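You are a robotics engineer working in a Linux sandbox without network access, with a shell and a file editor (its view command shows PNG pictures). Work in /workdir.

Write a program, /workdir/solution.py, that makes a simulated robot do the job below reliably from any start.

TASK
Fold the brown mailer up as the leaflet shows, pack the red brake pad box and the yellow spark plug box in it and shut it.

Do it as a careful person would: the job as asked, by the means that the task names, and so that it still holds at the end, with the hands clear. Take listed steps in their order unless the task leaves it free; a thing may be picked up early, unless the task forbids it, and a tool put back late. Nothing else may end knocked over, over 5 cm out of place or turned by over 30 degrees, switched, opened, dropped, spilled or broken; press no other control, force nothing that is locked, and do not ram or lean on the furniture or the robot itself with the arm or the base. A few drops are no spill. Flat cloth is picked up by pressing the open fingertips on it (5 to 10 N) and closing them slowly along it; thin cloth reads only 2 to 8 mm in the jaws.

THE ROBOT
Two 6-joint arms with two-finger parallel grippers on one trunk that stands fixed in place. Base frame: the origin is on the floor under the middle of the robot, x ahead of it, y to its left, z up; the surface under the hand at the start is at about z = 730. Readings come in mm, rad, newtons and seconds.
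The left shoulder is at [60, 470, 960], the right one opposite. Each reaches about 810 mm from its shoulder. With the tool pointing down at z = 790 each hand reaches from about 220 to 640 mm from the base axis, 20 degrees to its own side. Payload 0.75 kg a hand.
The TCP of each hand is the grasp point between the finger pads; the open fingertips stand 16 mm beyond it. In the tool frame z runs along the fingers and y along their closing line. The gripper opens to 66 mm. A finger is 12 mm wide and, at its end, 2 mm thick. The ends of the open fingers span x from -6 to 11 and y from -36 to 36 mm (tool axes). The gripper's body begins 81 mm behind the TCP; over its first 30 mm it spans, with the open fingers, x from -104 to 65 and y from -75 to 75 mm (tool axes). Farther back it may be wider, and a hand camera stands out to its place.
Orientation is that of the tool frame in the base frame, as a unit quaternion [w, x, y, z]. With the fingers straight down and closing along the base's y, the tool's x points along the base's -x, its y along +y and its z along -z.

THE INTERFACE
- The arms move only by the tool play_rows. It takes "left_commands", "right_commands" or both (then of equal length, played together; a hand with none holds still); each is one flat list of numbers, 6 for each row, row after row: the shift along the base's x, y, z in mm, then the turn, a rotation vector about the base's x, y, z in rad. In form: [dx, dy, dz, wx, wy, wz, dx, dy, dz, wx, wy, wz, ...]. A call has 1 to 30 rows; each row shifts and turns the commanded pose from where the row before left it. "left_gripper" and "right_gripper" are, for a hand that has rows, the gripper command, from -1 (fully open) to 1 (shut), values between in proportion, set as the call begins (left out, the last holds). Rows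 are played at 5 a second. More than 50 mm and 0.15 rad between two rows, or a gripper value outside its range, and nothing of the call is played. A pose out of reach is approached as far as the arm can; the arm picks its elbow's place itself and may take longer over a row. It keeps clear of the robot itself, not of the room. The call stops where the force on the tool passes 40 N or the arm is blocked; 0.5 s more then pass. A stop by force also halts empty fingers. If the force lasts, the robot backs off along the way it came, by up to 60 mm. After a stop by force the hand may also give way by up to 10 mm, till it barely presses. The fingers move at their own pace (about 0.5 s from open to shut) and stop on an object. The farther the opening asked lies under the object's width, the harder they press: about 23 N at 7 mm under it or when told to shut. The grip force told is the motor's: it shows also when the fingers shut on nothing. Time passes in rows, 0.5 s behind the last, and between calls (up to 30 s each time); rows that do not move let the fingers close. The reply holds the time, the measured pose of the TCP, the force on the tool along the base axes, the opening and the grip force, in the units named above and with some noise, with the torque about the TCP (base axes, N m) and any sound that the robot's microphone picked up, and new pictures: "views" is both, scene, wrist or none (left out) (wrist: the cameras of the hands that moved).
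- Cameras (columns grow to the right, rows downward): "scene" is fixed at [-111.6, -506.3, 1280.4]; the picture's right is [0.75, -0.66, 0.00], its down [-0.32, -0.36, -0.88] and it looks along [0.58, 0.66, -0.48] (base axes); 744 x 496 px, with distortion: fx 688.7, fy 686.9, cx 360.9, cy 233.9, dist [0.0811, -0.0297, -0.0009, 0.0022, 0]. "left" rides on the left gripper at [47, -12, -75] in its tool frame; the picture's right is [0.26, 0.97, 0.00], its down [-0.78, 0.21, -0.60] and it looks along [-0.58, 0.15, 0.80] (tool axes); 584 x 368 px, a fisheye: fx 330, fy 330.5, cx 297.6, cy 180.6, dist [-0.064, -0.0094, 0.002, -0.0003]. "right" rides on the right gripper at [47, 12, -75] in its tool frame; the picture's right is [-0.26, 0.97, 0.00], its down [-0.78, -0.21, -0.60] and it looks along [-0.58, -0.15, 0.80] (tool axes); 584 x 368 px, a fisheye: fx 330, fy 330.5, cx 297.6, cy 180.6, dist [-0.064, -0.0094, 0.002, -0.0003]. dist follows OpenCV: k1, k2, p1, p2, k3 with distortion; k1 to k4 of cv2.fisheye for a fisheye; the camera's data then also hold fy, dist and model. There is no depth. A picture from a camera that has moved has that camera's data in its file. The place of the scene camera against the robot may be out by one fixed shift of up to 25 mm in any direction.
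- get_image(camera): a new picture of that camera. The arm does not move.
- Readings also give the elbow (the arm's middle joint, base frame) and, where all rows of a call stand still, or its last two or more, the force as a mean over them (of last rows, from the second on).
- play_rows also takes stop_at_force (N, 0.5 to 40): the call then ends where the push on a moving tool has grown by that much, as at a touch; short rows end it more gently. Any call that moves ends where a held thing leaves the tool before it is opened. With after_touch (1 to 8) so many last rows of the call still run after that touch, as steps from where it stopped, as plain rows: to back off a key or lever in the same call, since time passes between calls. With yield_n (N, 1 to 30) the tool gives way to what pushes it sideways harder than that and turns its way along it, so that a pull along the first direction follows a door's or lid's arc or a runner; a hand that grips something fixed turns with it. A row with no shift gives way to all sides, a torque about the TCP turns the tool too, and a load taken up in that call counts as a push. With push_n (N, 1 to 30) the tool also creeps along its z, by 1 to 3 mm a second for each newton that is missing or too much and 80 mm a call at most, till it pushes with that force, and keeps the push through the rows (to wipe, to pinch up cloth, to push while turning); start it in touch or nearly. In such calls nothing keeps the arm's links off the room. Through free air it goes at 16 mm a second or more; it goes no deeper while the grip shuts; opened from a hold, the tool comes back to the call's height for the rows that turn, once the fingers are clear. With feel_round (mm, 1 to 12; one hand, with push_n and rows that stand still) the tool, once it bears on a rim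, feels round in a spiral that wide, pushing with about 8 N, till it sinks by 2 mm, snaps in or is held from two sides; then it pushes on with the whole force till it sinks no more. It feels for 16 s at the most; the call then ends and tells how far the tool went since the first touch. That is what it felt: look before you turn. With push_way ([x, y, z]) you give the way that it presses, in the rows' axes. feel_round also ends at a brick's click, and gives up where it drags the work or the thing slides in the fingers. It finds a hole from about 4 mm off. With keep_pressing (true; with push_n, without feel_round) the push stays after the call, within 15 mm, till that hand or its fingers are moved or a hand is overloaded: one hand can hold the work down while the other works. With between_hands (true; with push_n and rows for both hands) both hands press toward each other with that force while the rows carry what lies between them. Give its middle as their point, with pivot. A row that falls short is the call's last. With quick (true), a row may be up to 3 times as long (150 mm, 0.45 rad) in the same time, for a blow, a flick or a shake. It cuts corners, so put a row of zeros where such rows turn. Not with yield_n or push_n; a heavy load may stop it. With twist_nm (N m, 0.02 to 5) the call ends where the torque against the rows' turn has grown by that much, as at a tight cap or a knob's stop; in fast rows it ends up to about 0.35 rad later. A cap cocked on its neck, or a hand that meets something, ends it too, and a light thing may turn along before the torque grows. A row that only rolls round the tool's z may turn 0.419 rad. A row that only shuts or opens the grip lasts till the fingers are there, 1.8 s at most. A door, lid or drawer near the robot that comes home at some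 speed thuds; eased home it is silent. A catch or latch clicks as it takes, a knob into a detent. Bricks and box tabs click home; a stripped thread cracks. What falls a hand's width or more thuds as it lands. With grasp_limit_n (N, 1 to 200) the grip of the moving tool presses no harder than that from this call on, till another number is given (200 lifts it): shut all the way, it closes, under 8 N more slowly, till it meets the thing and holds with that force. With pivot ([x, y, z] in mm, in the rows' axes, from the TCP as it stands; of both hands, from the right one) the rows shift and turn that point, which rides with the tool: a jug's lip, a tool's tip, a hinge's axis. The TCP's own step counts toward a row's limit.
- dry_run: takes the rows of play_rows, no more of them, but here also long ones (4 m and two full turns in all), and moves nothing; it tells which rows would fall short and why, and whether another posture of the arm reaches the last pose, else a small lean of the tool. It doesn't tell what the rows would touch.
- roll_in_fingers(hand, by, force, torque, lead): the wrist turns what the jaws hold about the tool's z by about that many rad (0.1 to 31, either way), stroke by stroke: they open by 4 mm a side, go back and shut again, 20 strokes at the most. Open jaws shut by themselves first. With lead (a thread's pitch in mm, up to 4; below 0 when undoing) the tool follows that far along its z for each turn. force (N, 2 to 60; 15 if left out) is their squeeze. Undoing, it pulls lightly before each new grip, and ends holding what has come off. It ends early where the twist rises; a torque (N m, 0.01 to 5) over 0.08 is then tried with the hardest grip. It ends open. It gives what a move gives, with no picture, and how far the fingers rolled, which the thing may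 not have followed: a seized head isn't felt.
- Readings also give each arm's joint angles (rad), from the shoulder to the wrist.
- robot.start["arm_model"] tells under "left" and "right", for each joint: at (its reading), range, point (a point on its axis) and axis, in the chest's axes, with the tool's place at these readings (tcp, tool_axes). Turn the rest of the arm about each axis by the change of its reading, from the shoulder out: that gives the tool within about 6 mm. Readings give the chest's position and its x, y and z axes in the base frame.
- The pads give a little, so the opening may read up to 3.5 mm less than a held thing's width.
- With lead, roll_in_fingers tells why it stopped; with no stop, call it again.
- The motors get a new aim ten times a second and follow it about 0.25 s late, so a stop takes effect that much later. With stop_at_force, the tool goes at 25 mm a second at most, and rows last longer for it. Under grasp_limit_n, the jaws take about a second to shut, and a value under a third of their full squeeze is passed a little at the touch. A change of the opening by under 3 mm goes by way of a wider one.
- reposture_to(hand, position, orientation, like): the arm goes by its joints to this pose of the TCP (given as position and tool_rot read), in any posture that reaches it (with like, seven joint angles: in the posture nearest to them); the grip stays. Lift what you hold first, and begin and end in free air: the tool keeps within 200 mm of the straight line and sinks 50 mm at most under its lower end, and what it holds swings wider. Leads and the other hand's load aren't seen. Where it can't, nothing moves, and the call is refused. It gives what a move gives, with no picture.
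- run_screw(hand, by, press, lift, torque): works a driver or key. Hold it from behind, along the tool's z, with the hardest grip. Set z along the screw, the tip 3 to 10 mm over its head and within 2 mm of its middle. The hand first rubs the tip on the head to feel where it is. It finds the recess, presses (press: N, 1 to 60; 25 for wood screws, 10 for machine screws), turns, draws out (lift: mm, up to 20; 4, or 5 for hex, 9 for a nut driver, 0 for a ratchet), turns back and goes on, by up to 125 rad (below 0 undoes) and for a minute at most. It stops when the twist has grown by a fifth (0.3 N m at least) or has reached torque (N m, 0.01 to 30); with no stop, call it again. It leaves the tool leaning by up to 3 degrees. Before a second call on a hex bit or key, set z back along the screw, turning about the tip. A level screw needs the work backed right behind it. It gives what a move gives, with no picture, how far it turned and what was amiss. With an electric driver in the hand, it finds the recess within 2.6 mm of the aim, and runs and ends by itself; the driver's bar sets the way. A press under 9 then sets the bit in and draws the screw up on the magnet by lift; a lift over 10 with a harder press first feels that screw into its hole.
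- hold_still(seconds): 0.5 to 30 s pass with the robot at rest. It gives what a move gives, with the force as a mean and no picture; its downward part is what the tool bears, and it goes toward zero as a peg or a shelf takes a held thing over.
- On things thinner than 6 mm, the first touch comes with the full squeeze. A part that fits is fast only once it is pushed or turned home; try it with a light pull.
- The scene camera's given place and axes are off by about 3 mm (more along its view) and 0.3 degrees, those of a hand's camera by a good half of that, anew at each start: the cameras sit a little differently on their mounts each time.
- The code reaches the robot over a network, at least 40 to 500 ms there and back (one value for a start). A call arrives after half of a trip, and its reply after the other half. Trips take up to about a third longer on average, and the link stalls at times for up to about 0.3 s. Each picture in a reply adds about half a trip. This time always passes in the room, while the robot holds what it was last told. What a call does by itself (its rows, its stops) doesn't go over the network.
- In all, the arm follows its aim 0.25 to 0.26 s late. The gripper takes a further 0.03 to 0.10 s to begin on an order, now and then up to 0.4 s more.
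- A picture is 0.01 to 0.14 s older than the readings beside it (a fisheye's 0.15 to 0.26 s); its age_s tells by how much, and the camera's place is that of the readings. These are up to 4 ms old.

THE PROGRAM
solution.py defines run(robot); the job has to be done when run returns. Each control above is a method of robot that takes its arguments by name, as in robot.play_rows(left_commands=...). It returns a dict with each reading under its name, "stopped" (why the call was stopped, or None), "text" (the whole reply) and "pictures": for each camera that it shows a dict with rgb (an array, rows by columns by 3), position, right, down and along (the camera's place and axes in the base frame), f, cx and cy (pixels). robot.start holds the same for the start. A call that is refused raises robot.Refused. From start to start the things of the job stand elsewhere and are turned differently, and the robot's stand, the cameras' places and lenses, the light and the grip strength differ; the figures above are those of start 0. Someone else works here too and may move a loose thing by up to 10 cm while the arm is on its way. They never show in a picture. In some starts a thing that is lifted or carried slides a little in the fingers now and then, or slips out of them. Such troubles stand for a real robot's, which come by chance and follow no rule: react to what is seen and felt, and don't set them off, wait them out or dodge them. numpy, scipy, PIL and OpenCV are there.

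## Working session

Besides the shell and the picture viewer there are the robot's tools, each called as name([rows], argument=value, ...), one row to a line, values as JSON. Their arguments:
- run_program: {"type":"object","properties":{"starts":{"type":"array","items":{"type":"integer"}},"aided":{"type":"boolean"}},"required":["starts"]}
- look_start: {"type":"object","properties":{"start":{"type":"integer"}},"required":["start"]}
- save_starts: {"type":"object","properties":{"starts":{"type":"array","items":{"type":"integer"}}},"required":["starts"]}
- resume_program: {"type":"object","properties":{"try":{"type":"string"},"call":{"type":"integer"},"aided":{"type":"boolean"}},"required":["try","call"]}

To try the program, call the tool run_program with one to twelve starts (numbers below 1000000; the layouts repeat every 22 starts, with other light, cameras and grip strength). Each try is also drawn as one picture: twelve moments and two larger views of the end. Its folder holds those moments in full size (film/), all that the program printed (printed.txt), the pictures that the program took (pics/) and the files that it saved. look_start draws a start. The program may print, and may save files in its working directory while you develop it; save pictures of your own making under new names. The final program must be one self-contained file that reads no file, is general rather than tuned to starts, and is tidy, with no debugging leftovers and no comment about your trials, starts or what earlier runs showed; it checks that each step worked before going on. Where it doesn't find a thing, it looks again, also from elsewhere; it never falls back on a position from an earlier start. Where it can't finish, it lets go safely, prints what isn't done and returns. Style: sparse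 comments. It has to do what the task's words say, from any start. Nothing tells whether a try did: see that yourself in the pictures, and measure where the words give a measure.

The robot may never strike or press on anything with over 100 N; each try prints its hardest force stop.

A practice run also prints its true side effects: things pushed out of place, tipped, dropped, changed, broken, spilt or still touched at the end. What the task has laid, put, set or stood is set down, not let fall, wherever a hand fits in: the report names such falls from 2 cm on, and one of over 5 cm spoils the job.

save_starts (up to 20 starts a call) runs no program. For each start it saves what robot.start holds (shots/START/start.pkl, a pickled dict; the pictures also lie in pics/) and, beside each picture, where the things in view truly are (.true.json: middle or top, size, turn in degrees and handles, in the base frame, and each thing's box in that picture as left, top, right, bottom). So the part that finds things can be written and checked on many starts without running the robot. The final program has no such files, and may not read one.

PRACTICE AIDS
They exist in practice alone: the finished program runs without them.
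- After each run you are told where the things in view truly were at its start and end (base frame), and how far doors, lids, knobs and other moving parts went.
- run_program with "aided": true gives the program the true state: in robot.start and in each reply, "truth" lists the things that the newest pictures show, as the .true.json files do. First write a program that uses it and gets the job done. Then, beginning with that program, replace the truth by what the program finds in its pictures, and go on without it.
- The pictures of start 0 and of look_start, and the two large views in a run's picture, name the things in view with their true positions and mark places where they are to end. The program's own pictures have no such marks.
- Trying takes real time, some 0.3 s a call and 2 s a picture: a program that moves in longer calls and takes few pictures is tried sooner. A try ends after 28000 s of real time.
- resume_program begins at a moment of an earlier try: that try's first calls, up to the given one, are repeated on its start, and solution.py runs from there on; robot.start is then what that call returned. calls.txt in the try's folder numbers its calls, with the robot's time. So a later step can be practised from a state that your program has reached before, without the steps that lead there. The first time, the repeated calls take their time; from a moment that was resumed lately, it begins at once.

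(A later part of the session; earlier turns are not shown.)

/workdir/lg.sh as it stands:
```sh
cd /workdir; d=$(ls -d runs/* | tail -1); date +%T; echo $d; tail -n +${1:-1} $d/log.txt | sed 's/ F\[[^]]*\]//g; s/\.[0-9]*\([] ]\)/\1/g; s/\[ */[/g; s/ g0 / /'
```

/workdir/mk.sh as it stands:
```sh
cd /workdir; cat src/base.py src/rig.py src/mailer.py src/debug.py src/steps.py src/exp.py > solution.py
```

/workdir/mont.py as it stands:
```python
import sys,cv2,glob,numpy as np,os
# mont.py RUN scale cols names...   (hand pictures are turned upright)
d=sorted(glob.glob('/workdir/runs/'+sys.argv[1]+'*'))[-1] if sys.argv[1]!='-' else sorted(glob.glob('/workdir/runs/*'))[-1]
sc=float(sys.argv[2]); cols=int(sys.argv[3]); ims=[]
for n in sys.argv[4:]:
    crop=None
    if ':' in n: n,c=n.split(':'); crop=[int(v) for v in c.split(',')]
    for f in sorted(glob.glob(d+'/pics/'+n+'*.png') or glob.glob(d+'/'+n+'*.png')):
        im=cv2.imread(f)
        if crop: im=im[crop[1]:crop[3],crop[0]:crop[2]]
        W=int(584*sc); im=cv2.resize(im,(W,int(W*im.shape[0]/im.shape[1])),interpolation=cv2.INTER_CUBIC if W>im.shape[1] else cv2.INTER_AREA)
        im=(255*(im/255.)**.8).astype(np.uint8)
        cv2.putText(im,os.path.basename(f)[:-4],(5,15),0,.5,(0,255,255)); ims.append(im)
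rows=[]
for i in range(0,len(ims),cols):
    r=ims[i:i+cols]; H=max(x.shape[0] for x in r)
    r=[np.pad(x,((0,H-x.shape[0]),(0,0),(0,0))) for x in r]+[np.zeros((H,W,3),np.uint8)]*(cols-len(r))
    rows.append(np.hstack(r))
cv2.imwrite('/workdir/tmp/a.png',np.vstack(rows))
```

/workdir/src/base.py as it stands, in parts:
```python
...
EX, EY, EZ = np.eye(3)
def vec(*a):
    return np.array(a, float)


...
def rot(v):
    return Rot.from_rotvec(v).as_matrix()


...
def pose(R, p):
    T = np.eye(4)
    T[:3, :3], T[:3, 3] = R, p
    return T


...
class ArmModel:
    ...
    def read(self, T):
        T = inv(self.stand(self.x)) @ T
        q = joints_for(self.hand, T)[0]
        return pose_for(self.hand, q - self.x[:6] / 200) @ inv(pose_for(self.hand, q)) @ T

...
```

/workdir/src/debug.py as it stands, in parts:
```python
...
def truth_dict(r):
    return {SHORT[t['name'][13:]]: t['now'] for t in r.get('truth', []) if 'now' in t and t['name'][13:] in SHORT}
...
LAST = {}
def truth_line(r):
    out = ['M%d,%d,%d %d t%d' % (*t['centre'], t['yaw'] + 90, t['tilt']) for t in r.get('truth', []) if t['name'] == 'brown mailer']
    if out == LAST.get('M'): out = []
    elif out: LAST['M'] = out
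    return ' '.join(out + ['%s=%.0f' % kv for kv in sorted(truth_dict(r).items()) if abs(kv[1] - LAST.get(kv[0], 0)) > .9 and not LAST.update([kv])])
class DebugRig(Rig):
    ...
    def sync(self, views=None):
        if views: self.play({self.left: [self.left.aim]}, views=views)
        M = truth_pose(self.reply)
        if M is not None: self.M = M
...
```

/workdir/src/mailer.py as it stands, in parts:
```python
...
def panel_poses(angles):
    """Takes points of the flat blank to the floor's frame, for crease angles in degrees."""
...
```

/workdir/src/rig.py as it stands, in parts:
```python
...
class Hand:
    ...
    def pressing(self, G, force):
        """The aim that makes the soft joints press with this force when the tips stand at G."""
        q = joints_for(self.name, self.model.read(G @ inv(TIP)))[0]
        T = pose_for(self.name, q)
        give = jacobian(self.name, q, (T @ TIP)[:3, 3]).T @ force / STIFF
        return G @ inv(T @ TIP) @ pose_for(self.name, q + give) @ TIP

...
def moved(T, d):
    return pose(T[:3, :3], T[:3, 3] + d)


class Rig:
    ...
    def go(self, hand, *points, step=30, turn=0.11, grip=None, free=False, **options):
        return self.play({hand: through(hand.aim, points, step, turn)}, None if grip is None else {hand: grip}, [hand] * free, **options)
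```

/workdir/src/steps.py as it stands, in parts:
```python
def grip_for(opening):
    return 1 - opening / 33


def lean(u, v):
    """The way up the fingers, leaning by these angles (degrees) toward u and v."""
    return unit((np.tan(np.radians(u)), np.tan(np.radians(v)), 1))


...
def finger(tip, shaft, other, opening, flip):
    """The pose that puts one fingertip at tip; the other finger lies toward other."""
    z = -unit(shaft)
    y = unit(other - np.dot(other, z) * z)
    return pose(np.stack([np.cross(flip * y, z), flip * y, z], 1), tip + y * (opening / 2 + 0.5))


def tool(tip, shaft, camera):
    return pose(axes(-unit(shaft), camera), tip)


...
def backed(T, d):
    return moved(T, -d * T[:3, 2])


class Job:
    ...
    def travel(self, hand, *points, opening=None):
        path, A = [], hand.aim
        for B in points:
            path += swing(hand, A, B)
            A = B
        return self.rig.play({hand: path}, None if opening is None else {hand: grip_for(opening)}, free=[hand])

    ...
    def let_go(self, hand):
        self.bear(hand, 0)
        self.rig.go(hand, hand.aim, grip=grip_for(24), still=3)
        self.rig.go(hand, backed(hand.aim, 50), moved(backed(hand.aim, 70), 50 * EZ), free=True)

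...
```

```bash
cd /workdir; ls start0/pics; ls runs | tail -8; ls runs/037_start4; cat runs/037_start4/log.txt | cut -c1-200; cat tmp/off.py; cat tmp/chk.py
```

```text
000_left.json
000_left.png
000_right.json
000_right.png
000_scene.json
000_scene.png
030_start4
031_start4
032_start4
033_start4
034_start4
035_start4
036_start4
037_start4
c82_right.png
c82_scene.png
c83_left.png
c83_right.png
c83_scene.png
c85_right.png
c85_scene.png
c89_right.png
c89_scene.png
c91_right.png
c91_scene.png
c92_right.png
c92_scene.png
c93_right.png
c93_scene.png
c94_right.png
c94_scene.png
c95_right.png
c95_scene.png
c97_right.png
c97_scene.png
c98_left.png
c98_scene.png
calls.txt
film
film.png
log.pkl
log.txt
pics
printed.txt
solution.py
77 script r [ 110.3 -100.9 114.4] d[-5 2 2] F[-11 -8 4] o0 g26  M382,143,732 0 t0 B=71 F=89 lbe=81 lfe=79 rbe=77 rfe=78
78 script r [ 49.2 -107.7 109.6] d[ 6 -4 -2] F[10 7 -7] o0 g25  M382,143,733 -1 t2 B=93 F=90 lid=2 rw=6
79 script r [ 94.8 -182.4 107.7] d[ 4 -2 -4] F[11 7 -7] o0 g25  M382,143,732 -1 t0 B=84 F=88 rw=2
80 fold_side l [-53.4 45.3 53.3] d[2 0 1] F[ 2 -2 3] o2 g33  M385,148,756 0 t13 lo=10
81 fold_side r [ -5.5 -244.4 47.8] d[ 0 -1 3] F[-5 -6 5] o0 g25  
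82 fold_side r [ -3.9 -208.9 34.9] d[1 0 0] F[-6 -6 4] o0 g25  
83 both l [-53.3 41.7 40. ] d[ 1 -2 2] F[-2 3 -2] o2 g33 | r [ -5.1 -188.3 47.4] d[ 0 -3 -2] F[-6 -6 2] o0 g25  M385,144,733 0 t1 B=82 lo=1 ri=10 ro=22 rt=11
84 bear l [-54.1 41.6 39.3] d[ 6 -9 12] F[ 2 -3 19] o2 g33  M384,144,732 -1 t0 ro=24
85 fold_side r [ -2.5 -99.6 104. ] d[ 2 -1 1] F[-7 -8 2] o0 g25  M384,145,732 -1 t0 B=79 rfe=88 ri=7 ro=82 rt=8
86 bear l [-53.6 41.9 41.1] d[ 2 -1 3] F[-1 2 -2] o2 g33  M386,144,733 0 t1 ri=6 ro=83 rt=6
87 both l [-53.1 41.1 39.5] d[3 2 1] F[-5 7 7] o2 g33 | r [ -8. -103.5 100.9] d[ 0 -1 -2] F[ 4 4 -7] o0 g25  M375,36,732 0 t0 F=90 ri=4 ro=82 rt=5
88 bear l [-53.9 41.2 39.2] d[ 7 -8 14] F[ 2 -1 13] o2 g33  F=88
89 fold_side r [ -6.3 -64.3 78.6] d[2 1 2] F[-5 -9 4] o0 g25  M375,36,731 0 t0 rfe=90 ri=13 ro=90 rt=52
90 fold_side r [ -4.9 -82.1 70.2] d[0 4 3] F[ 5 9 -3] o46 g1  rfe=89 ri=11 ro=86 rt=65
91 fold_side r [ -4.5 -81.6 58.8] d[1 1 3] F[-4 -8 5] o46 g0  ro=84 rt=84
92 fold_side r [ -5.6 -79.6 51.8] d[1 4 5] F[-3 -7 6] o43 g1  ri=37 ro=87 rt=75
93 fold_side r [ -8. -79.9 42.6] d[-1 5 5] F[-2 -7 5] o34 g1  ri=54 rt=78
94 fold_side r [ -9.1 -84.4 34.4] d[-1 5 4] F[-4 -6 5] o24 g1  B=80 ri=80 ro=88 rt=76
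95 fold_side r [ -9.3 -90. 34.2] d[1 7 8] F[3 9 2] o8 g34  M376,37,731 1 t0 ri=111 ro=90 rt=69
96 fold_side r [ -9.2 -90. 34.4] d[0 7 8] F[-1 -3 0] o26 g1  M376,37,732 1 t0 B=81 ri=99 ro=89 rt=64
97 fold_side r [ -37.4 -154. 87.2] d[ 0 2 -1] F[ 4 9 -3] o26 g0  M374,35,732 -1 t0 lid=0 rfe=84 ri=61 ro=50 rt=43
98 look l [-54. 41. 39.4] d[ 7 -7 14] F[ 0 0 17] o2 g33  
# offline run of script(): ideal tracking, reports reach / limits / keep-out / hand-hand trouble
import sys,os; os.chdir('/workdir/tmp')
exec(open('/workdir/tmp/chk.py').read())
exec(open('/workdir/solution.py').read().replace('class Hand:','class Hand:',1))
from dev import start
OFFLINE=True
PANELCHECK=[a for a in sys.argv[2:]]; VERB='v' in PANELCHECK
class Off(Rig):
    def play(self,paths,grips=None,free=(),still=0,views='none',**o):
        for h,g in (grips or {}).items(): h.grip=g
        f=sys._getframe(1)
        while f.f_code.co_name in('go','travel'): f=f.f_back
        name=f.f_code.co_name+':%d<'%f.f_lineno+f.f_back.f_code.co_name; worst=self.W.setdefault(name if VERB else name.split(':')[0]+'<%d'%f.f_back.f_lineno,{})
        def note(k,v,lim):
            if v<lim and v<worst.get(k,1e9): worst[k]=v
        n=max(len(p) for p in paths.values()); self.t+=(n+still)*.2+.8
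        for i in range(n):
            for h,p in paths.items():
                h.aim=p[min(i,len(p)-1)]; h.reading=h.goal=h.aim@inv(TIP); h.opening=33*(1-h.grip)
                q,sp=joints_for(h.name,h.reading); ('q' in PANELCHECK and i==len(p)-1) and print(name,h.name[0],np.degrees(q).round()); note(h.name[0]+' reach',sp,10)
                lim=np.minimum(q-LIMITS[:,0],LIMITS[:,1]-q); note(h.name[0]+' limit%d'%(lim.argmin()+1),lim.min()*57,6); note(h.name[0]+' wrist',q[4]*57,15)
                for k,v in parts(h.name,h.opening).items():
                    W=apply(h.aim,cloud(h.name,h.opening)[k][0]); note(h.name[0]+' base '+k,np.maximum(W[:,0]-179,W[:,2]-838).min(),8)
                    if k[0]!='f': note(h.name[0]+' table '+k,np.maximum(W[:,2]-730,W[:,1]-self.job.edge).min(),15)
            if (i%3==0 or i==n-1) and np.linalg.norm(self.left.aim[:3,3]-self.right.aim[:3,3])<330:
                Tl,Tr=self.left.aim,self.right.aim
                for k,c in cloud('left',self.left.opening).items():
                    for k2,c2 in cloud('right',self.right.opening).items():
                        note('hands %s/%s'%(k,k2),max(sdist(apply(inv(Tr)@Tl,c[0]),c2),sdist(apply(inv(Tl)@Tr,c2[0]),c)),20)
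            if (i%2==0 or i==n-1) and not name.startswith(('drag','carry','lift_wall')):
                PP=panel_poses(self.job.angles)
                for h in paths:
                    for k,c in cloud(h.name,h.opening).items():
                        if k[0]=='f' and k not in PANELCHECK: continue
                        for pn in PANELS: note('%s %s/%s'%(h.name[0],k,pn.replace(' ','_')),sdist(apply(inv(h.aim)@self.job.M@PP[pn],PC[pn]),c)-1.5,5 if k[0]!='f' else -1)
        return True
class Fake:
    def __init__(s,k): s.start=start(k)
    def hold_still(s,seconds): pass
k=int(sys.argv[1]); rig=Off(Fake(k)); rig.t=0; rig.W={}
job=type('J',(Debug,Job),{})(rig); job.M=layout(k); rig.job=job
if STATE and 'r' in PANELCHECK:
    r=pickle.load(open('/workdir/runs/%s/log.pkl'%STATE[0],'rb'))[STATE[1]]; job.M,job.angles=r['job']; job.edge=303
    for h in rig.hands: h.__dict__.update({k:v for k,v in r['hands'][h.name].items() if k!='x'})
script(job)
for n,w in rig.W.items():
    if w: print(n,' '.join('[%s %d]'%kv for kv in w.items()))
print('time %d'%rig.t)
import sys; sys.path.insert(0,'/workdir')
for f in ('base','rig','mailer'): exec(open('/workdir/src/%s.py'%f).read())
from dev import truth
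from scipy.spatial import cKDTree, ConvexHull
np.set_printoptions(precision=0,suppress=True,linewidth=200)
def boxpts(x,y,z): return np.array([(a,b,c) for a in x for b in y for c in z],float)
def parts(hand,o):
    s=SIGN[hand]; P={}
    for k in(1,-1):
        P['f%+d'%k]=np.vstack([boxpts((-2,7),(k*o/2,k*(o/2+2)),(16,)),boxpts((-23,21),(k*(o/2+2),k*(o/2+23)),(-35,)),boxpts((-29,25),(k*(o/2+3),k*(o/2+23)),(-50,-75))])
    P['rail']=boxpts((-38,28),(-75,75),(-75,-105)); P['eye']=boxpts((28,65),(-12*s-17,-12*s+17),(-72,-100))
    P['d405']=boxpts((-120,-60),(-23,23),(-95,-140)); P['mount']=boxpts((-60,-30),(-23,23),(-105,-140)); P['motor']=boxpts((-32,32),(-36,36),(-105,-235))
    return {k:v-vec(2.5,0,16) for k,v in P.items()}
_c={}
def cloud(hand,o):
    key=(hand,round(o))
    if key not in _c:
        out={}; rng=np.random.default_rng(0)
        for k,v in parts(hand,round(o)).items():
            h=ConvexHull(v); pts=[v]
            for t in h.simplices:
                a,b,c=v[t]; n=int(max(np.linalg.norm(b-a),np.linalg.norm(c-a),np.linalg.norm(c-b))/5)+1
                pts+= [np.array([a+(b-a)*i/n+(c-a)*j/n for i in range(n+1) for j in range(n+1-i)])]
            out[k]=(np.unique(np.vstack(pts).round(0),axis=0),h.equations)
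        _c[key]=out
    return _c[key]
def panel_cloud(name):
    poly=np.array(PANELS[name][3],np.float32); lo,hi=poly.min(0),poly.max(0)
    g=[(u,v,1.5) for u in np.arange(lo[0],hi[0]+.1,3) for v in np.arange(lo[1],hi[1]+.1,3) if cv2.pointPolygonTest(poly,(float(u),float(v)),False)>=0]
    for a,b in zip(poly,np.roll(poly,1,0)): g+=[(*(a+(b-a)*t),1.5) for t in np.linspace(0,1,int(np.linalg.norm(b-a)/3)+2)]
    return np.array(g)
PC={n:panel_cloud(n) for n in PANELS}
def sdist(P,cl):
    pts,eq=cl; d=(P@eq[:,:3].T+eq[:,3]).max(1); return d.min()
def check(M,angles,hands,near=8,tag=''):
    """hands: {name:(T world, opening)}"""
    out=[]; PP=panel_poses(angles)
    for h,(T,o) in hands.items():
        q,spare=joints_for(h,T@inv(TIP)); cl=cloud(h,o); s='%s reach%d'%(h[0],spare)
        lim=np.minimum(q-LIMITS[:,0],LIMITS[:,1]-q)
        s+=' q4,5,6=%.1f,%.1f,%.1f'%tuple(q[3:])
        if lim.min()<.15: s+=' LIMIT%d'%(lim.argmin()+1)
        for k,c in cl.items():
            W=apply(T,c[0]); ko=np.maximum(W[:,0]-179,W[:,2]-838).min()
            if ko<near+4: s+=' base:%s%d'%(k,ko)
            z=W[:,2].min()-730
            if k[0]!='f' and z<25: s+=' table:%s%d'%(k,z)
            for n in PANELS:
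                d=sdist(apply(inv(T)@M@PP[n],PC[n]),c)-1.5
                if d<(near if k[0]!='f' else 1): s+=' %s/%s=%d'%(k,n.replace(' ','_'),d)
        out.append(s)
    if len(hands)==2:
        (Tl,ol),(Tr,orr)=hands['left'],hands['right']; best=(1e9,)
        for k,c in cloud('left',ol).items():
            for k2,c2 in cloud('right',orr).items():
                d=max(sdist(apply(inv(Tr)@Tl,c[0]),c2),sdist(apply(inv(Tl)@Tr,c2[0]),c)); best=min(best,(d,k,k2))
        if best[0]<40: out.append('hands %d %s/%s'%best)
    print(tag,' | '.join(out))
def frame(x,y,yaw): return pose(rot(EZ*np.radians(yaw)),(x,y,730))
def layout(s):
    m=truth(s)['brown mailer']; return frame(*m['centre'][:2],m['yaw']+90)
def tool(p,shaft,x): return pose(axes(-vec(*shaft),vec(*x)),p)
```

View /workdir/start0/pics/000_scene.png

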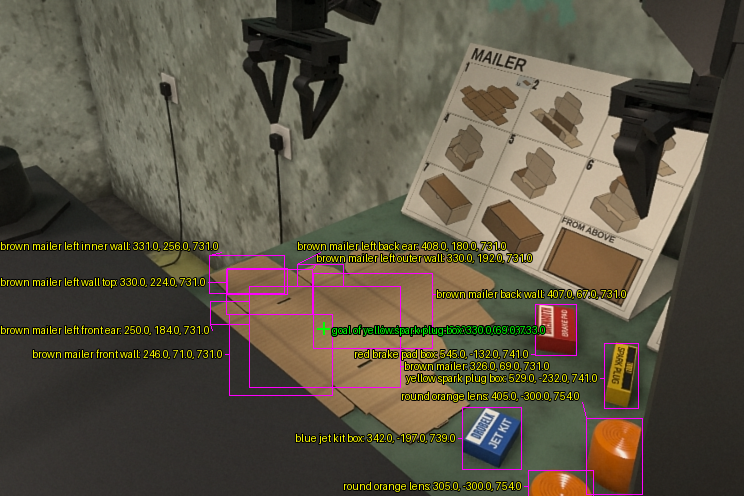

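```bash
cd /workdir; python3 mont.py 037_start4 1.0 2 c89_right c92_right c94_right c95_right c97_right c98_left; python3 - <<'E'
import pickle
L=pickle.load(open('/workdir/runs/037_start4/log.pkl','rb'))
for t in L[95]['truth']:
    print({k:v for k,v in t.items() if k!='box'})
E
```

```text
{'name': 'brown mailer', 'centre': [376.0, 37.0, 731.0], 'size': [186.0, 103.0, 3.0], 'yaw': -89.0, 'tilt': 0, 'foot_top_z': [730.0, 733.0]}
{'name': 'red brake pad box', 'centre': [545.0, -137.0, 741.0], 'size': [46.0, 70.0, 22.0], 'yaw': 14.0, 'tilt': 0, 'foot_top_z': [730.0, 752.0]}
{'name': 'yellow spark plug box', 'centre': [524.0, -251.0, 741.0], 'size': [24.0, 86.0, 22.0], 'yaw': 76.0, 'tilt': 0, 'foot_top_z': [730.0, 752.0]}
{'name': 'brown mailer right wall top', 'centre': [377.0, -53.0, 791.0], 'moves': 'turns', 'axis': [-1.0, -0.01, 0.0], 'pivot': [377.0, -57.0, 789.0], 'now': 69.4, 'shut_open': [90.0, 0.0]}
{'name': 'brown mailer right inner wall', 'centre': [377.0, -50.0, 764.0], 'handles': [[377.0, -50.0, 743.0]], 'moves': 'turns', 'axis': [-1.0, -0.01, 0.0], 'pivot': [377.0, -50.0, 792.0], 'now': 110.7, 'shut_open': [90.0, 0.0]}
{'name': 'brown mailer right front ear', 'centre': [347.0, -54.0, 760.0], 'handles': [[364.0, -54.0, 757.0]], 'moves': 'turns', 'axis': [-0.04, 0.0, 1.0], 'pivot': [324.0, -54.0, 761.0], 'now': 89.5, 'shut_open': [90.0, 0.0]}
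{'name': 'brown mailer right outer wall', 'centre': [377.0, -57.0, 761.0], 'moves': 'turns', 'axis': [-1.0, -0.01, 0.0], 'pivot': [377.0, -57.0, 731.0], 'now': 90.0, 'shut_open': [90.0, 0.0]}
{'name': 'brown mailer front wall', 'centre': [323.0, 36.0, 760.0], 'moves': 'turns', 'axis': [-0.01, 1.0, 0.0], 'pivot': [324.0, 36.0, 731.0], 'now': 87.7, 'shut_open': [90.0, 0.0]}
{'name': 'brown mailer left front ear', 'centre': [344.0, 131.0, 760.0], 'handles': [[361.0, 134.0, 757.0]], 'moves': 'turns', 'axis': [0.04, 0.0, -1.0], 'pivot': [322.0, 126.0, 761.0], 'now': 78.8, 'shut_open': [90.0, 0.0]}
{'name': 'brown mailer left back ear', 'centre': [409.0, 131.0, 762.0], 'handles': [[392.0, 133.0, 761.0]], 'moves': 'turns', 'axis': [0.17, 0.0, 0.99], 'pivot': [431.0, 127.0, 761.0], 'now': 81.0, 'shut_open': [90.0, 0.0]}
{'name': 'brown mailer right lid wing', 'centre': [445.0, -66.0, 838.0], 'handles': [[446.0, -85.0, 849.0]], 'moves': 'turns', 'axis': [-0.15, 0.0, -0.99], 'pivot': [445.0, -44.0, 836.0], 'now': 1.4, 'shut_open': [90.0, 0.0]}
{'name': 'brown mailer left outer wall', 'centre': [374.0, 159.0, 732.0], 'moves': 'turns', 'axis': [1.0, 0.01, 0.0], 'pivot': [375.0, 130.0, 731.0], 'now': 0.9, 'shut_open': [90.0, 0.0]}
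{'name': 'brown mailer back wall', 'centre': [432.0, 37.0, 760.0], 'moves': 'turns', 'axis': [0.01, -1.0, 0.0], 'pivot': [427.0, 37.0, 732.0], 'now': 80.3, 'shut_open': [90.0, 0.0]}
{'name': 'brown mailer left wall top', 'centre': [374.0, 192.0, 732.0], 'moves': 'turns', 'axis': [1.0, 0.01, 0.0], 'pivot': [374.0, 188.0, 732.0], 'now': 0.8, 'shut_open': [90.0, 0.0]}
{'name': 'brown mailer lid', 'centre': [444.0, 38.0, 838.0], 'moves': 'turns', 'axis': [0.01, -1.0, 0.0], 'pivot': [437.0, 37.0, 789.0], 'now': 1.1, 'shut_open': [90.0, 0.0]}
{'name': 'brown mailer left lid wing', 'centre': [443.0, 141.0, 838.0], 'handles': [[444.0, 161.0, 849.0]], 'moves': 'turns', 'axis': [0.15, 0.0, 0.99], 'pivot': [443.0, 120.0, 836.0], 'now': 0.3, 'shut_open': [90.0, 0.0]}
```

View /workdir/tmp/a.png

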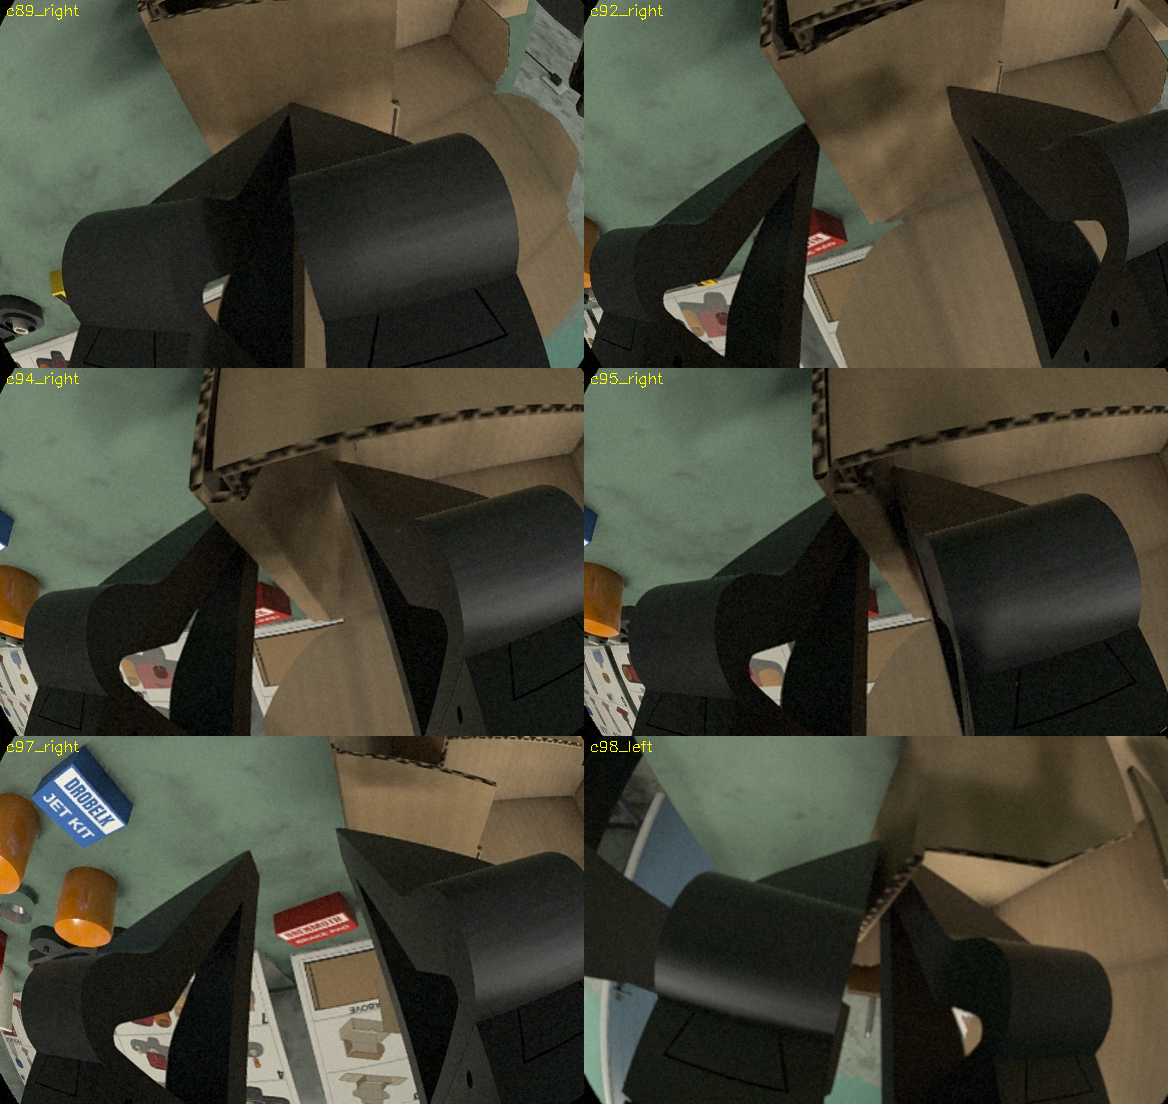

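```bash
cd /workdir; cat > src/exp.py <<'E'


START, STATE = 4, ('037_start4', 94)
def script(j):
    L, R, rig = j.L, j.R, j.rig
    rig.sync(); M = rig.M
    at = lambda w, z, tilt=0: M @ finger(vec(-3, -w, z), lean(-28, -tilt), -EY, 9, -1)
    rig.go(R, at(85, 40), step=4, grip=grip_for(20), still=2)
    rig.go(R, at(85, 40), grip=1, grasp_limit_n=4, still=8)
    for z in (36, 32, 28, 24, 20, 16):
        rig.go(R, at(85, z), step=2, still=1)
    rig.go(R, at(85, 20), grip=1, grasp_limit_n=200, still=5, views='both')
    rig.go(R, R.now, grip=grip_for(26), still=3)
    rig.go(R, backed(R.aim, 45), moved(backed(R.aim, 70), -60 * EY), free=True, views="both")
E
sh mk.sh
```

```text
(no output)
```

resume_program(try="037_start4", call=94, aided=true)

```text
start 4: the program ran to its end; ended at 303 s after 11 calls; force stops 0; side effects: mailer front is still touched; picture: runs/038_start4/film.png
truly, at the start (base frame, mm): brown mailer middle [306.0, 24.0, 731.0], turned -98.0 degrees; red brake pad box middle [545.0, -137.0, 741.0], turned 14.0 degrees; brown mailer inside top [310.0, 24.0, 733.0], turned -98.0 degrees; yellow spark plug box middle [524.0, -251.0, 741.0], turned 76.0 degrees; round orange lens middle [405.0, -300.0, 754.0], turned -90.0 degrees; round orange lens middle [305.0, -300.0, 754.0], turned -90.0 degrees; chrome reflector bowl middle [370.0, -385.0, 741.0], turned -90.0 degrees; blue jet kit box middle [324.0, -230.0, 739.0], turned -90.0 degrees; large white bulb middle [280.0, -417.0, 757.0], turned -90.0 degrees; brown mailer left outer wall middle [324.0, 146.0, 731.0], turned to -0.0 degrees (shut 90.0, open 0.0); brown mailer left back ear middle [400.0, 124.0, 731.0], turned to 0.0 degrees (shut 90.0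, open 0.0); brown mailer back wall middle [386.0, 13.0, 731.0], turned to -0.0 degrees (shut 90.0, open 0.0); black lamp housing middle [485.0, -435.0, 744.0], turned -90.0 degrees; brown mailer left wall top middle [328.0, 178.0, 731.0], turned to -0.0 degrees (shut 90.0, open 0.0); red reflector button middle [360.0, -457.0, 737.0], turned -90.0 degrees; brown mailer left front ear middle [244.0, 147.0, 731.0], turned to -0.0 degrees (shut 90.0, open 0.0)
truly, at the end (base frame, mm): brown mailer middle [375.0, 36.0, 732.0], turned -90.0 degrees; red brake pad box middle [545.0, -137.0, 741.0], turned 14.0 degrees; brown mailer inside top [379.0, 36.0, 733.0], turned -90.0 degrees; yellow spark plug box middle [524.0, -251.0, 741.0], turned 76.0 degrees; brown mailer front wall middle [323.0, 36.0, 760.0], turned to 87.8 degrees (shut 90.0, open 0.0); brown mailer left front ear middle [344.0, 131.0, 760.0], turned to 78.8 degrees (shut 90.0, open 0.0); brown mailer right wall top middle [376.0, -93.0, 780.0], turned to 42.9 degrees (shut 90.0, open 0.0); brown mailer right inner wall middle [376.0, -67.0, 794.0], turned to 63.6 degrees (shut 90.0, open 0.0); brown mailer right front ear middle [345.0, -56.0, 760.0], turned to 84.5 degrees (shut 90.0, open 0.0); brown mailer right outer wall middle [376.0, -75.0, 754.0], turned to 51.1 degrees (shut 90.0, open 0.0); brown mailer left back ear middle [409.0, 130.0, 762.0], turned to 80.9 degrees (shut 90.0, open 0.0); brown mailer left outer wall middle [375.0, 159.0, 732.0], turned to 0.8 degrees (shut 90.0, open 0.0); brown mailer right lid wing middle [443.0, -66.0, 839.0], turned to 1.4 degrees (shut 90.0, open 0.0); brown mailer back wall middle [431.0, 37.0, 760.0], turned to 80.8 degrees (shut 90.0, open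 0.0); brown mailer left wall top middle [375.0, 191.0, 732.0], turned to 0.8 degrees (shut 90.0, open 0.0); brown mailer lid middle [443.0, 37.0, 838.0], turned to 0.5 degrees (shut 90.0, open 0.0)
truly, parts that move: brown mailer left outer wall turns from 90 (shut) to 0 (open) degrees: -0 at the start, -0 to 10.1 on the way, 0.8 at the end; brown mailer left back ear turns from 90 (shut) to 0 (open) degrees: 0 at the start, 0 to 81 on the way, 80.9 at the end; brown mailer back wall turns from 90 (shut) to 0 (open) degrees: -0 at the start, -0 to 92.7 on the way, 80.8 at the end; brown mailer left wall top turns from 90 (shut) to 0 (open) degrees: -0 at the start, -0 to 0.8 on the way, 0.8 at the end; brown mailer left front ear turns from 90 (shut) to 0 (open) degrees: -0 at the start, -0 to 78.8 on the way, 78.8 at the end; brown mailer front wall turns from 90 (shut) to 0 (open) degrees: 88.6 at the start, 87 to 90.5 on the way, 87.8 at the end; brown mailer right inner wall turns from 90 (shut) to 0 (open) degrees: 0 at the start, 0 to 111.1 on the way, 63.6 at the end; brown mailer right wall top turns from 90 (shut) to 0 (open) degrees: 0 at the start, 0 to 83.8 on the way, 42.9 at the end
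```

```bash
cd /workdir; sh lg.sh
```

```text
20:16:50
runs/038_start4
95 script r [-8 -85 37] d[-6 4 -3] o20 g1  M375,36,732 0 t0 B=80 F=88 lbe=81 lfe=79 lid=1 rfe=89 ri=86 ro=89 rt=74 rw=1
96 script r [-7 -89 38] d[-4 1 -1] o13 g3  M375,36,732 1 t0 ri=100 rt=72
97 script r [-7 -88 38] d[0 3 3] o13 g3  M377,37,731 1 t0 ro=90
98 script r [-6 -88 36] d[1 3 5] o13 g3  ri=102
99 script r [-5 -88 34 ] d[2 3 6] o13 g4  
100 script r [-4 -88 30] d[3 3 7] o13 g4  
101 script r [-3 -88 27] d[3 3 7] o13 g5  
102 script r [-3 -88 23] d[4 3 8] o13 g4  ri=103
103 script r [-3 -90 23] d[4 1 3] o8 g24  M377,38,731 1 t0 B=81 ri=111 rt=69
104 script r [-3 -88 25] d[0 2 2] o26 g1  M377,38,732 1 t0 ri=99 rt=65
105 script r [-35 -148 83 ] d[-2 1 -2] o26  M375,36,732 0 t0 rfe=84 ri=64 ro=51 rt=43
```

```bash
cd /workdir; cat > src/exp.py <<'E'


START, STATE = 4, ('037_start4', 94)
def script(j):
    L, R, rig = j.L, j.R, j.rig
    rig.sync(); M = rig.M
    at = lambda w, z, tilt=0: M @ finger(vec(-3, -w, z), lean(-28, -tilt), -EY, 9, -1)
    rig.go(R, at(85, 40), step=4, grip=grip_for(20), still=2)
    rig.go(R, at(85, 40), grip=1, grasp_limit_n=200, still=8)
    rig.go(R, at(85, 40), grip=1, grasp_limit_n=6, still=8)
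    for z in (32, 28, 24, 20, 16):
        rig.go(R, at(85, z), step=2, still=1)
    rig.go(R, at(85, 12), grip=1, grasp_limit_n=10, still=5)
    rig.go(R, at(85, 8), step=2, still=1)
    rig.go(R, at(85, 4), step=2, still=1)
    rig.go(R, R.now, grip=grip_for(26), still=3)
E
sh mk.sh
python3 - <<'E'
import re
s=open('/workdir/src/debug.py').read()
s=s.replace("['%s=%.0f' % kv for kv in sorted(truth_dict(r).items()) if abs(kv[1] - LAST.get(kv[0], 0)) > .9 and not LAST.update([kv])]","['%s=%.0f' % kv for kv in sorted(truth_dict(r).items()) if abs(kv[1] - LAST.get(kv[0], 0)) > .9 and not LAST.update([kv])]")
E
python3 - <<'E'
import pickle
L=pickle.load(open('/workdir/runs/038_start4/log.pkl','rb'))
print(L[103].keys()); print(L[103]['text'][:1500])
E
```

```text
dict_keys(['stopped', 'text', 'time_s', 'left_position', 'left_tool_rot', 'left_contact_force', 'left_mean force', 'left_wrist_torque', 'left_opening', 'left_gripper_force', 'left_joint angles', 'left_elbow', 'right_position', 'right_tool_rot', 'right_contact_force', 'right_mean force', 'right_wrist_torque', 'right_opening', 'right_gripper_force', 'right_joint angles', 'right_elbow', "right joints allow a turn about the tool's z of", 'chest position', 'chest axes', 'truth', 'pictures', 'hands', 'M', 'job'])
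time_s: 298.6
left_position: [314.1, 84.6, 779.8]
left_tool_rot: [0.24, 0.694, 0.643, -0.218]
left_contact_force: [-1.0, 0.3, 17.6]
left_mean force: [-0.58, 0.61, 17.76]
left_wrist_torque: [-0.14, -0.03, 0.21]
left_opening: 2.3
left_gripper_force: 33.1
left_joint angles: [0.805, 0.525, 0.0, 2.042, 1.443, 0.438, -2.155]
left_elbow: [199.9, 324.1, 1190.1]
right_position: [370.4, -47.4, 770.9]
right_tool_rot: [0.261, -0.01, 0.965, -0.002]
right_contact_force: [5.1, 9.3, -5.2]
right_mean force: [4.79, 8.12, -4.7]
right_wrist_torque: [-0.11, -0.22, 0.11]
right_opening: 8.5
right_gripper_force: 24.4
right_joint angles: [1.11, 0.74, 0.0, 1.553, -0.731, 0.737, 1.613]
right_elbow: [170.1, -250.3, 1142.0]
right joints allow a turn about the tool's z of: [1.396, -4.538]
chest position: [-0.1, 0.1, 960.1]
chest axes: [[1.0, 0.0, 0.0002], [0.0, 1.0, 0.0], [-0.0002, 0.0, 1.0]]
```

resume_program(try="037_start4", call=94, aided=true)

```text
start 4: the program ran to its end; ended at 305 s after 12 calls; force stops 0; side effects: mailer front is still touched; mailer right inner is still touched; picture: runs/039_start4/film.png
truly, at the start (base frame, mm): brown mailer middle [306.0, 24.0, 731.0], turned -98.0 degrees; red brake pad box middle [545.0, -137.0, 741.0], turned 14.0 degrees; brown mailer inside top [310.0, 24.0, 733.0], turned -98.0 degrees; yellow spark plug box middle [524.0, -251.0, 741.0], turned 76.0 degrees; round orange lens middle [405.0, -300.0, 754.0], turned -90.0 degrees; round orange lens middle [305.0, -300.0, 754.0], turned -90.0 degrees; chrome reflector bowl middle [370.0, -385.0, 741.0], turned -90.0 degrees; blue jet kit box middle [324.0, -230.0, 739.0], turned -90.0 degrees; large white bulb middle [280.0, -417.0, 757.0], turned -90.0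 degrees; brown mailer left outer wall middle [324.0, 146.0, 731.0], turned to -0.0 degrees (shut 90.0, open 0.0); brown mailer left back ear middle [400.0, 124.0, 731.0], turned to 0.0 degrees (shut 90.0, open 0.0); brown mailer back wall middle [386.0, 13.0, 731.0], turned to -0.0 degrees (shut 90.0, open 0.0); black lamp housing middle [485.0, -435.0, 744.0], turned -90.0 degrees; brown mailer left wall top middle [328.0, 178.0, 731.0], turned to -0.0 degrees (shut 90.0, open 0.0); red reflector button middle [360.0, -457.0, 737.0], turned -90.0 degrees; brown mailer left front ear middle [244.0, 147.0, 731.0], turned to -0.0 degrees (shut 90.0, open 0.0)
truly, at the end (base frame, mm): brown mailer middle [377.0, 38.0, 732.0], turned -88.0 degrees; red brake pad box middle [545.0, -137.0, 741.0], turned 14.0 degrees; yellow spark plug box middle [524.0, -251.0, 741.0], turned 76.0 degrees; brown mailer right outer wall middle [380.0, -56.0, 761.0], turned to 89.1 degrees (shut 90.0, open 0.0); brown mailer right inner wall middle [380.0, -43.0, 765.0], turned to 102.4 degrees (shut 90.0, open 0.0); brown mailer right front ear middle [350.0, -53.0, 760.0], turned to 89.4 degrees (shut 90.0, open 0.0); brown mailer right wall top middle [380.0, -53.0, 791.0], turned to 65.1 degrees (shut 90.0, open 0.0); brown mailer front wall middle [324.0, 37.0, 760.0], turned to 87.1 degrees (shut 90.0, open 0.0); brown mailer left front ear middle [344.0, 132.0, 760.0], turned to 78.8 degrees (shut 90.0, open 0.0); brown mailer left back ear middle [408.0, 133.0, 762.0], turned to 80.9 degrees (shut 90.0, open 0.0); brown mailer left outer wall middle [374.0, 161.0, 732.0], turned to 0.8 degrees (shut 90.0, open 0.0); brown mailer right lid wing middle [447.0, -63.0, 839.0],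 turned to 1.4 degrees (shut 90.0, open 0.0); brown mailer back wall middle [433.0, 40.0, 760.0], turned to 81.2 degrees (shut 90.0, open 0.0); brown mailer lid middle [444.0, 40.0, 838.0], turned to 1.0 degrees (shut 90.0, open 0.0); brown mailer left lid wing middle [441.0, 143.0, 839.0], turned to 0.3 degrees (shut 90.0, open 0.0); brown mailer left inner wall middle [372.0, 224.0, 734.0], turned to 0.7 degrees (shut 90.0, open 0.0)
truly, parts that move: brown mailer left outer wall turns from 90 (shut) to 0 (open) degrees: -0 at the start, -0 to 0.9 on the way, 0.8 at the end; brown mailer left back ear turns from 90 (shut) to 0 (open) degrees: 0 at the start, 0 to 81 on the way, 80.9 at the end; brown mailer back wall turns from 90 (shut) to 0 (open) degrees: -0 at the start, -0 to 81.2 on the way, 81.2 at the end; brown mailer left wall top turns from 90 (shut) to 0 (open) degrees: -0 at the start, -0 to 0.8 on the way, 0.8 at the end; brown mailer left front ear turns from 90 (shut) to 0 (open) degrees: -0 at the start, -0 to 78.8 on the way, 78.8 at the end; brown mailer right wall top turns from 90 (shut) to 0 (open) degrees: 75.5 at the start, 65.1 to 75.5 on the way, 65.1 at the end; brown mailer right inner wall turns from 90 (shut) to 0 (open) degrees: 79.8 at the start, 79.8 to 113 on the way, 102.4 at the end; brown mailer right front ear turns from 90 (shut) to 0 (open) degrees: 89.3 at the start, 89.3 to 90 on the way, 89.4 at the end
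```

```bash
cd /workdir; sh lg.sh
```

```text
20:19:11
runs/039_start4
95 script r [-8 -85 37] d[-6 4 -3] o20 g1  M375,36,732 0 t0 B=80 F=88 lbe=81 lfe=79 lid=1 rfe=89 ri=86 ro=89 rt=74 rw=1
96 script r [-8 -90 37] d[-3 1 -3] o8 g33  M376,37,732 1 t0 ri=112 ro=90 rt=68
97 script r [-8 -90 38 ] d[-2 1 -2] o9 g8  M377,37,732 1 t1 B=81
98 script r [-8 -89 37] d[0 2 5] o9 g7  M377,38,731 2 t0 ri=113 rt=67
99 script r [-7 -89 34] d[1 2 7] o9 g7  
100 script r [-6 -89 31] d[2 2 7] o9 g7  
101 script r [-4 -90 28 ] d[3 2 8] o9 g7  
102 script r [-4 -90 24] d[4 2 9] o9 g7  
103 script r [-3 -90 22] d[5 2 10] o9 g9  ri=112 rt=68
104 script r [-2 -90 18] d[6 2 11] o9 g10  
105 script r [-2 -90 17 ] d[6 2 13] o9 g10  
106 script r [-2 -88 17] d[0 2 0] o26 g1  M377,38,732 2 t0 ri=102 ro=89 rt=65
```

```bash
cd /workdir
cat > src/exp.py <<'E'


START, STATE = 4, ('039_start4', 96)
def script(j):
    L, R, rig = j.L, j.R, j.rig
    M = rig.M = pose(rot(EZ * .012), (376.5, 37.5, 730))
    at = lambda w, z, tilt=0: M @ finger(vec(-3, -w, z), lean(-28, -tilt), -EY, 9, -1)
    rig.go(R, at(85, 34), step=2)
    j.let_go(L)
    j.M = M
    g = tool((120, 70, 1.5), vec(np.cos(1.22), np.sin(1.22), 0), -EX)
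    root = lambda b: M @ panel_poses({'back': b})['lid'] @ g
    j.travel(L, moved(backed(root(81), 95), vec(-100, 20, 10)), backed(root(81), 95), opening=40)
    rig.go(L, root(81), step=12, free=True, views='both')
    rig.go(L, root(81), grip=1, still=5)
    rig.go(R, at(85, 36), grip=1, grasp_limit_n=6, still=5)
    rig.go(L, root(86), root(90), L.pressing(root(93), -8 * EZ), step=3, still=2, views='both')
    for z in (32, 28, 24, 20):
        rig.go(R, at(85, z), step=2, still=1)
    rig.go(R, at(85, 24), grip=1, grasp_limit_n=200, still=5, views='both')
    rig.go(R, R.now, grip=grip_for(26), still=3)
E
sh mk.sh; python3 tmp/off.py 4 r v
```

```text
time 29
```

resume_program(try="039_start4", call=96, aided=true)

```text
start 4: the program ran to its end; ended at 318 s after 15 calls; force stops 0; side effects: mailer lid is still touched; mailer right inner is still touched; picture: runs/040_start4/film.png
truly, at the start (base frame, mm): brown mailer middle [306.0, 24.0, 731.0], turned -98.0 degrees; red brake pad box middle [545.0, -137.0, 741.0], turned 14.0 degrees; brown mailer inside top [310.0, 24.0, 733.0], turned -98.0 degrees; yellow spark plug box middle [524.0, -251.0, 741.0], turned 76.0 degrees; round orange lens middle [405.0, -300.0, 754.0], turned -90.0 degrees; round orange lens middle [305.0, -300.0, 754.0], turned -90.0 degrees; chrome reflector bowl middle [370.0, -385.0, 741.0], turned -90.0 degrees; blue jet kit box middle [324.0, -230.0, 739.0], turned -90.0 degrees; large white bulb middle [280.0, -417.0, 757.0], turned -90.0 degrees; brown mailer left outer wall middle [324.0, 146.0, 731.0], turned to -0.0 degrees (shut 90.0, open 0.0); brown mailer left back ear middle [400.0, 124.0, 731.0], turned to 0.0 degrees (shut 90.0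, open 0.0); brown mailer back wall middle [386.0, 13.0, 731.0], turned to -0.0 degrees (shut 90.0, open 0.0); black lamp housing middle [485.0, -435.0, 744.0], turned -90.0 degrees; brown mailer left wall top middle [328.0, 178.0, 731.0], turned to -0.0 degrees (shut 90.0, open 0.0); red reflector button middle [360.0, -457.0, 737.0], turned -90.0 degrees; brown mailer left front ear middle [244.0, 147.0, 731.0], turned to -0.0 degrees (shut 90.0, open 0.0)
truly, at the end (base frame, mm): brown mailer middle [377.0, 44.0, 732.0], turned -89.0 degrees; red brake pad box middle [545.0, -137.0, 741.0], turned 14.0 degrees; yellow spark plug box middle [524.0, -251.0, 741.0], turned 76.0 degrees; brown mailer right inner wall middle [378.0, -35.0, 766.0], turned to 98.8 degrees (shut 90.0, open 0.0); brown mailer right outer wall middle [379.0, -50.0, 761.0], turned to 88.7 degrees (shut 90.0, open 0.0); brown mailer right wall top middle [379.0, -47.0, 791.0], turned to 64.4 degrees (shut 90.0, open 0.0); brown mailer right front ear middle [348.0, -46.0, 760.0], turned to 89.3 degrees (shut 90.0, open 0.0); brown mailer left lid wing middle [421.0, 148.0, 840.0], turned to 0.3 degrees (shut 90.0, open 0.0); brown mailer left back ear middle [403.0, 138.0, 759.0], turned to 80.9 degrees (shut 90.0, open 0.0); brown mailer lid middle [423.0, 45.0, 839.0], turned to 2.7 degrees (shut 90.0, open 0.0); brown mailer right lid wing middle [426.0, -58.0, 840.0], turned to -2.1 degrees (shut 90.0, open 0.0); brown mailer back wall middle [427.0, 45.0, 761.0], turned to 91.3 degrees (shut 90.0, open 0.0); brown mailer left front ear middle [343.0, 138.0, 760.0], turned to 78.7 degrees (shut 90.0, open 0.0); brown mailer front wall middle [323.0, 43.0, 760.0], turned to 86.5 degrees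 (shut 90.0, open 0.0); brown mailer left outer wall middle [374.0, 167.0, 732.0], turned to 0.7 degrees (shut 90.0, open 0.0); brown mailer left wall top middle [373.0, 199.0, 732.0], turned to 0.7 degrees (shut 90.0, open 0.0)
truly, parts that move: brown mailer left outer wall turns from 90 (shut) to 0 (open) degrees: -0 at the start, -0 to 0.9 on the way, 0.7 at the end; brown mailer left back ear turns from 90 (shut) to 0 (open) degrees: 0 at the start, 0 to 81 on the way, 80.9 at the end; brown mailer back wall turns from 90 (shut) to 0 (open) degrees: -0 at the start, -0 to 91.3 on the way, 91.3 at the end; brown mailer left wall top turns from 90 (shut) to 0 (open) degrees: -0 at the start, -0 to 0.8 on the way, 0.7 at the end; brown mailer left front ear turns from 90 (shut) to 0 (open) degrees: -0 at the start, -0 to 78.8 on the way, 78.7 at the end; brown mailer right wall top turns from 90 (shut) to 0 (open) degrees: 75.5 at the start, 64.4 to 75.5 on the way, 64.4 at the end; brown mailer right inner wall turns from 90 (shut) to 0 (open) degrees: 79.8 at the start, 79.8 to 114 on the way, 98.8 at the end; brown mailer right front ear turns from 90 (shut) to 0 (open) degrees: 89.3 at the start, 89.3 to 90 on the way, 89.3 at the end
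```

```bash
cd /workdir; sh lg.sh
```

```text
20:24:08
runs/040_start4
97 script r [-8 -90 37] d[-2 1 3] o8 g33  M378,39,731 2 t0 B=81 F=87 lbe=81 lfe=79 lid=1 rfe=90 ri=112 ro=90 rt=68 rw=1
98 bear l [-54 40 41] d[8 3 4] o2 g32  M382,40,733 2 t1
99 let_go l [-60 35 42] d[2 -2 4] o24  M383,40,732 2 t0 ri=113 rt=67
100 let_go l [-60 82 141] d[1 1 -1] o24  M383,40,731 2 t0
101 script l [62 154 101] d[0 -1 0] o40  M383,40,732 1 t0
102 script l [54 64 71] d[-2 -2 2] o40  M384,40,731 1 t0 rbe=90
103 script l [58 64 69] d[1 -1 1] o2 g33  M382,41,731 2 t0 B=83 lid=-2
104 script r [-8 -90 37] d[0 4 2] o9 g8  M381,42,732 1 t0
105 script l [49 64 69] d[13 -6 21] o2 g34  M377,43,732 2 t1 B=91 lid=3 rw=-1
106 script r [-8 -90 37] d[-2 6 5] o9 g7  M378,43,731 2 t0
107 script r [-7 -89 35] d[-1 6 8] o9 g7  
108 script r [-5 -89 33] d[1 6 9] o9 g7  M378,44,731 2 t0
109 script r [-4 -89 29] d[2 6 10] o9 g8  rw=-2
110 script r [-5 -90 29] d[0 6 6] o8 g33  M377,44,732 1 t0
111 script r [-5 -88 30 ] d[-1 2 0] o26  ri=99 ro=89 rt=64
```

```bash
cd /workdir; cat > src/exp.py <<'E'


START, STATE = 4, ('040_start4', 105)
def script(j):
    L, R, rig = j.L, j.R, j.rig
    M = rig.M = pose(rot(EZ * .02), (377, 42, 730))
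    at = lambda w, z, tilt=0, o=9: M @ finger(vec(-3, -w, z), lean(-28, -tilt), -EY, o, -1)
    rig.go(R, at(77, 42, 0, 26), grip=grip_for(26), still=3)
    rig.go(R, at(77, 42, 0, 26), grip=grip_for(20), still=3)
    for z in (38, 34, 30):
        rig.go(R, at(77, z, 0, 26), step=2, still=1)
    rig.go(R, at(77, 30, 0, 26), grip=1, grasp_limit_n=3, still=8)
    for z in (26, 22, 18, 14):
        rig.go(R, at(85, z), step=2, still=1)
    rig.go(R, at(85, 14), grip=1, grasp_limit_n=7, still=5)
    rig.go(R, at(85, 10), step=2, still=1)
    rig.go(R, at(85, 14), grip=1, grasp_limit_n=200, still=5)
    rig.go(R, R.now, grip=grip_for(26), still=3)
E
sh mk.sh
```

```text
(no output)
```

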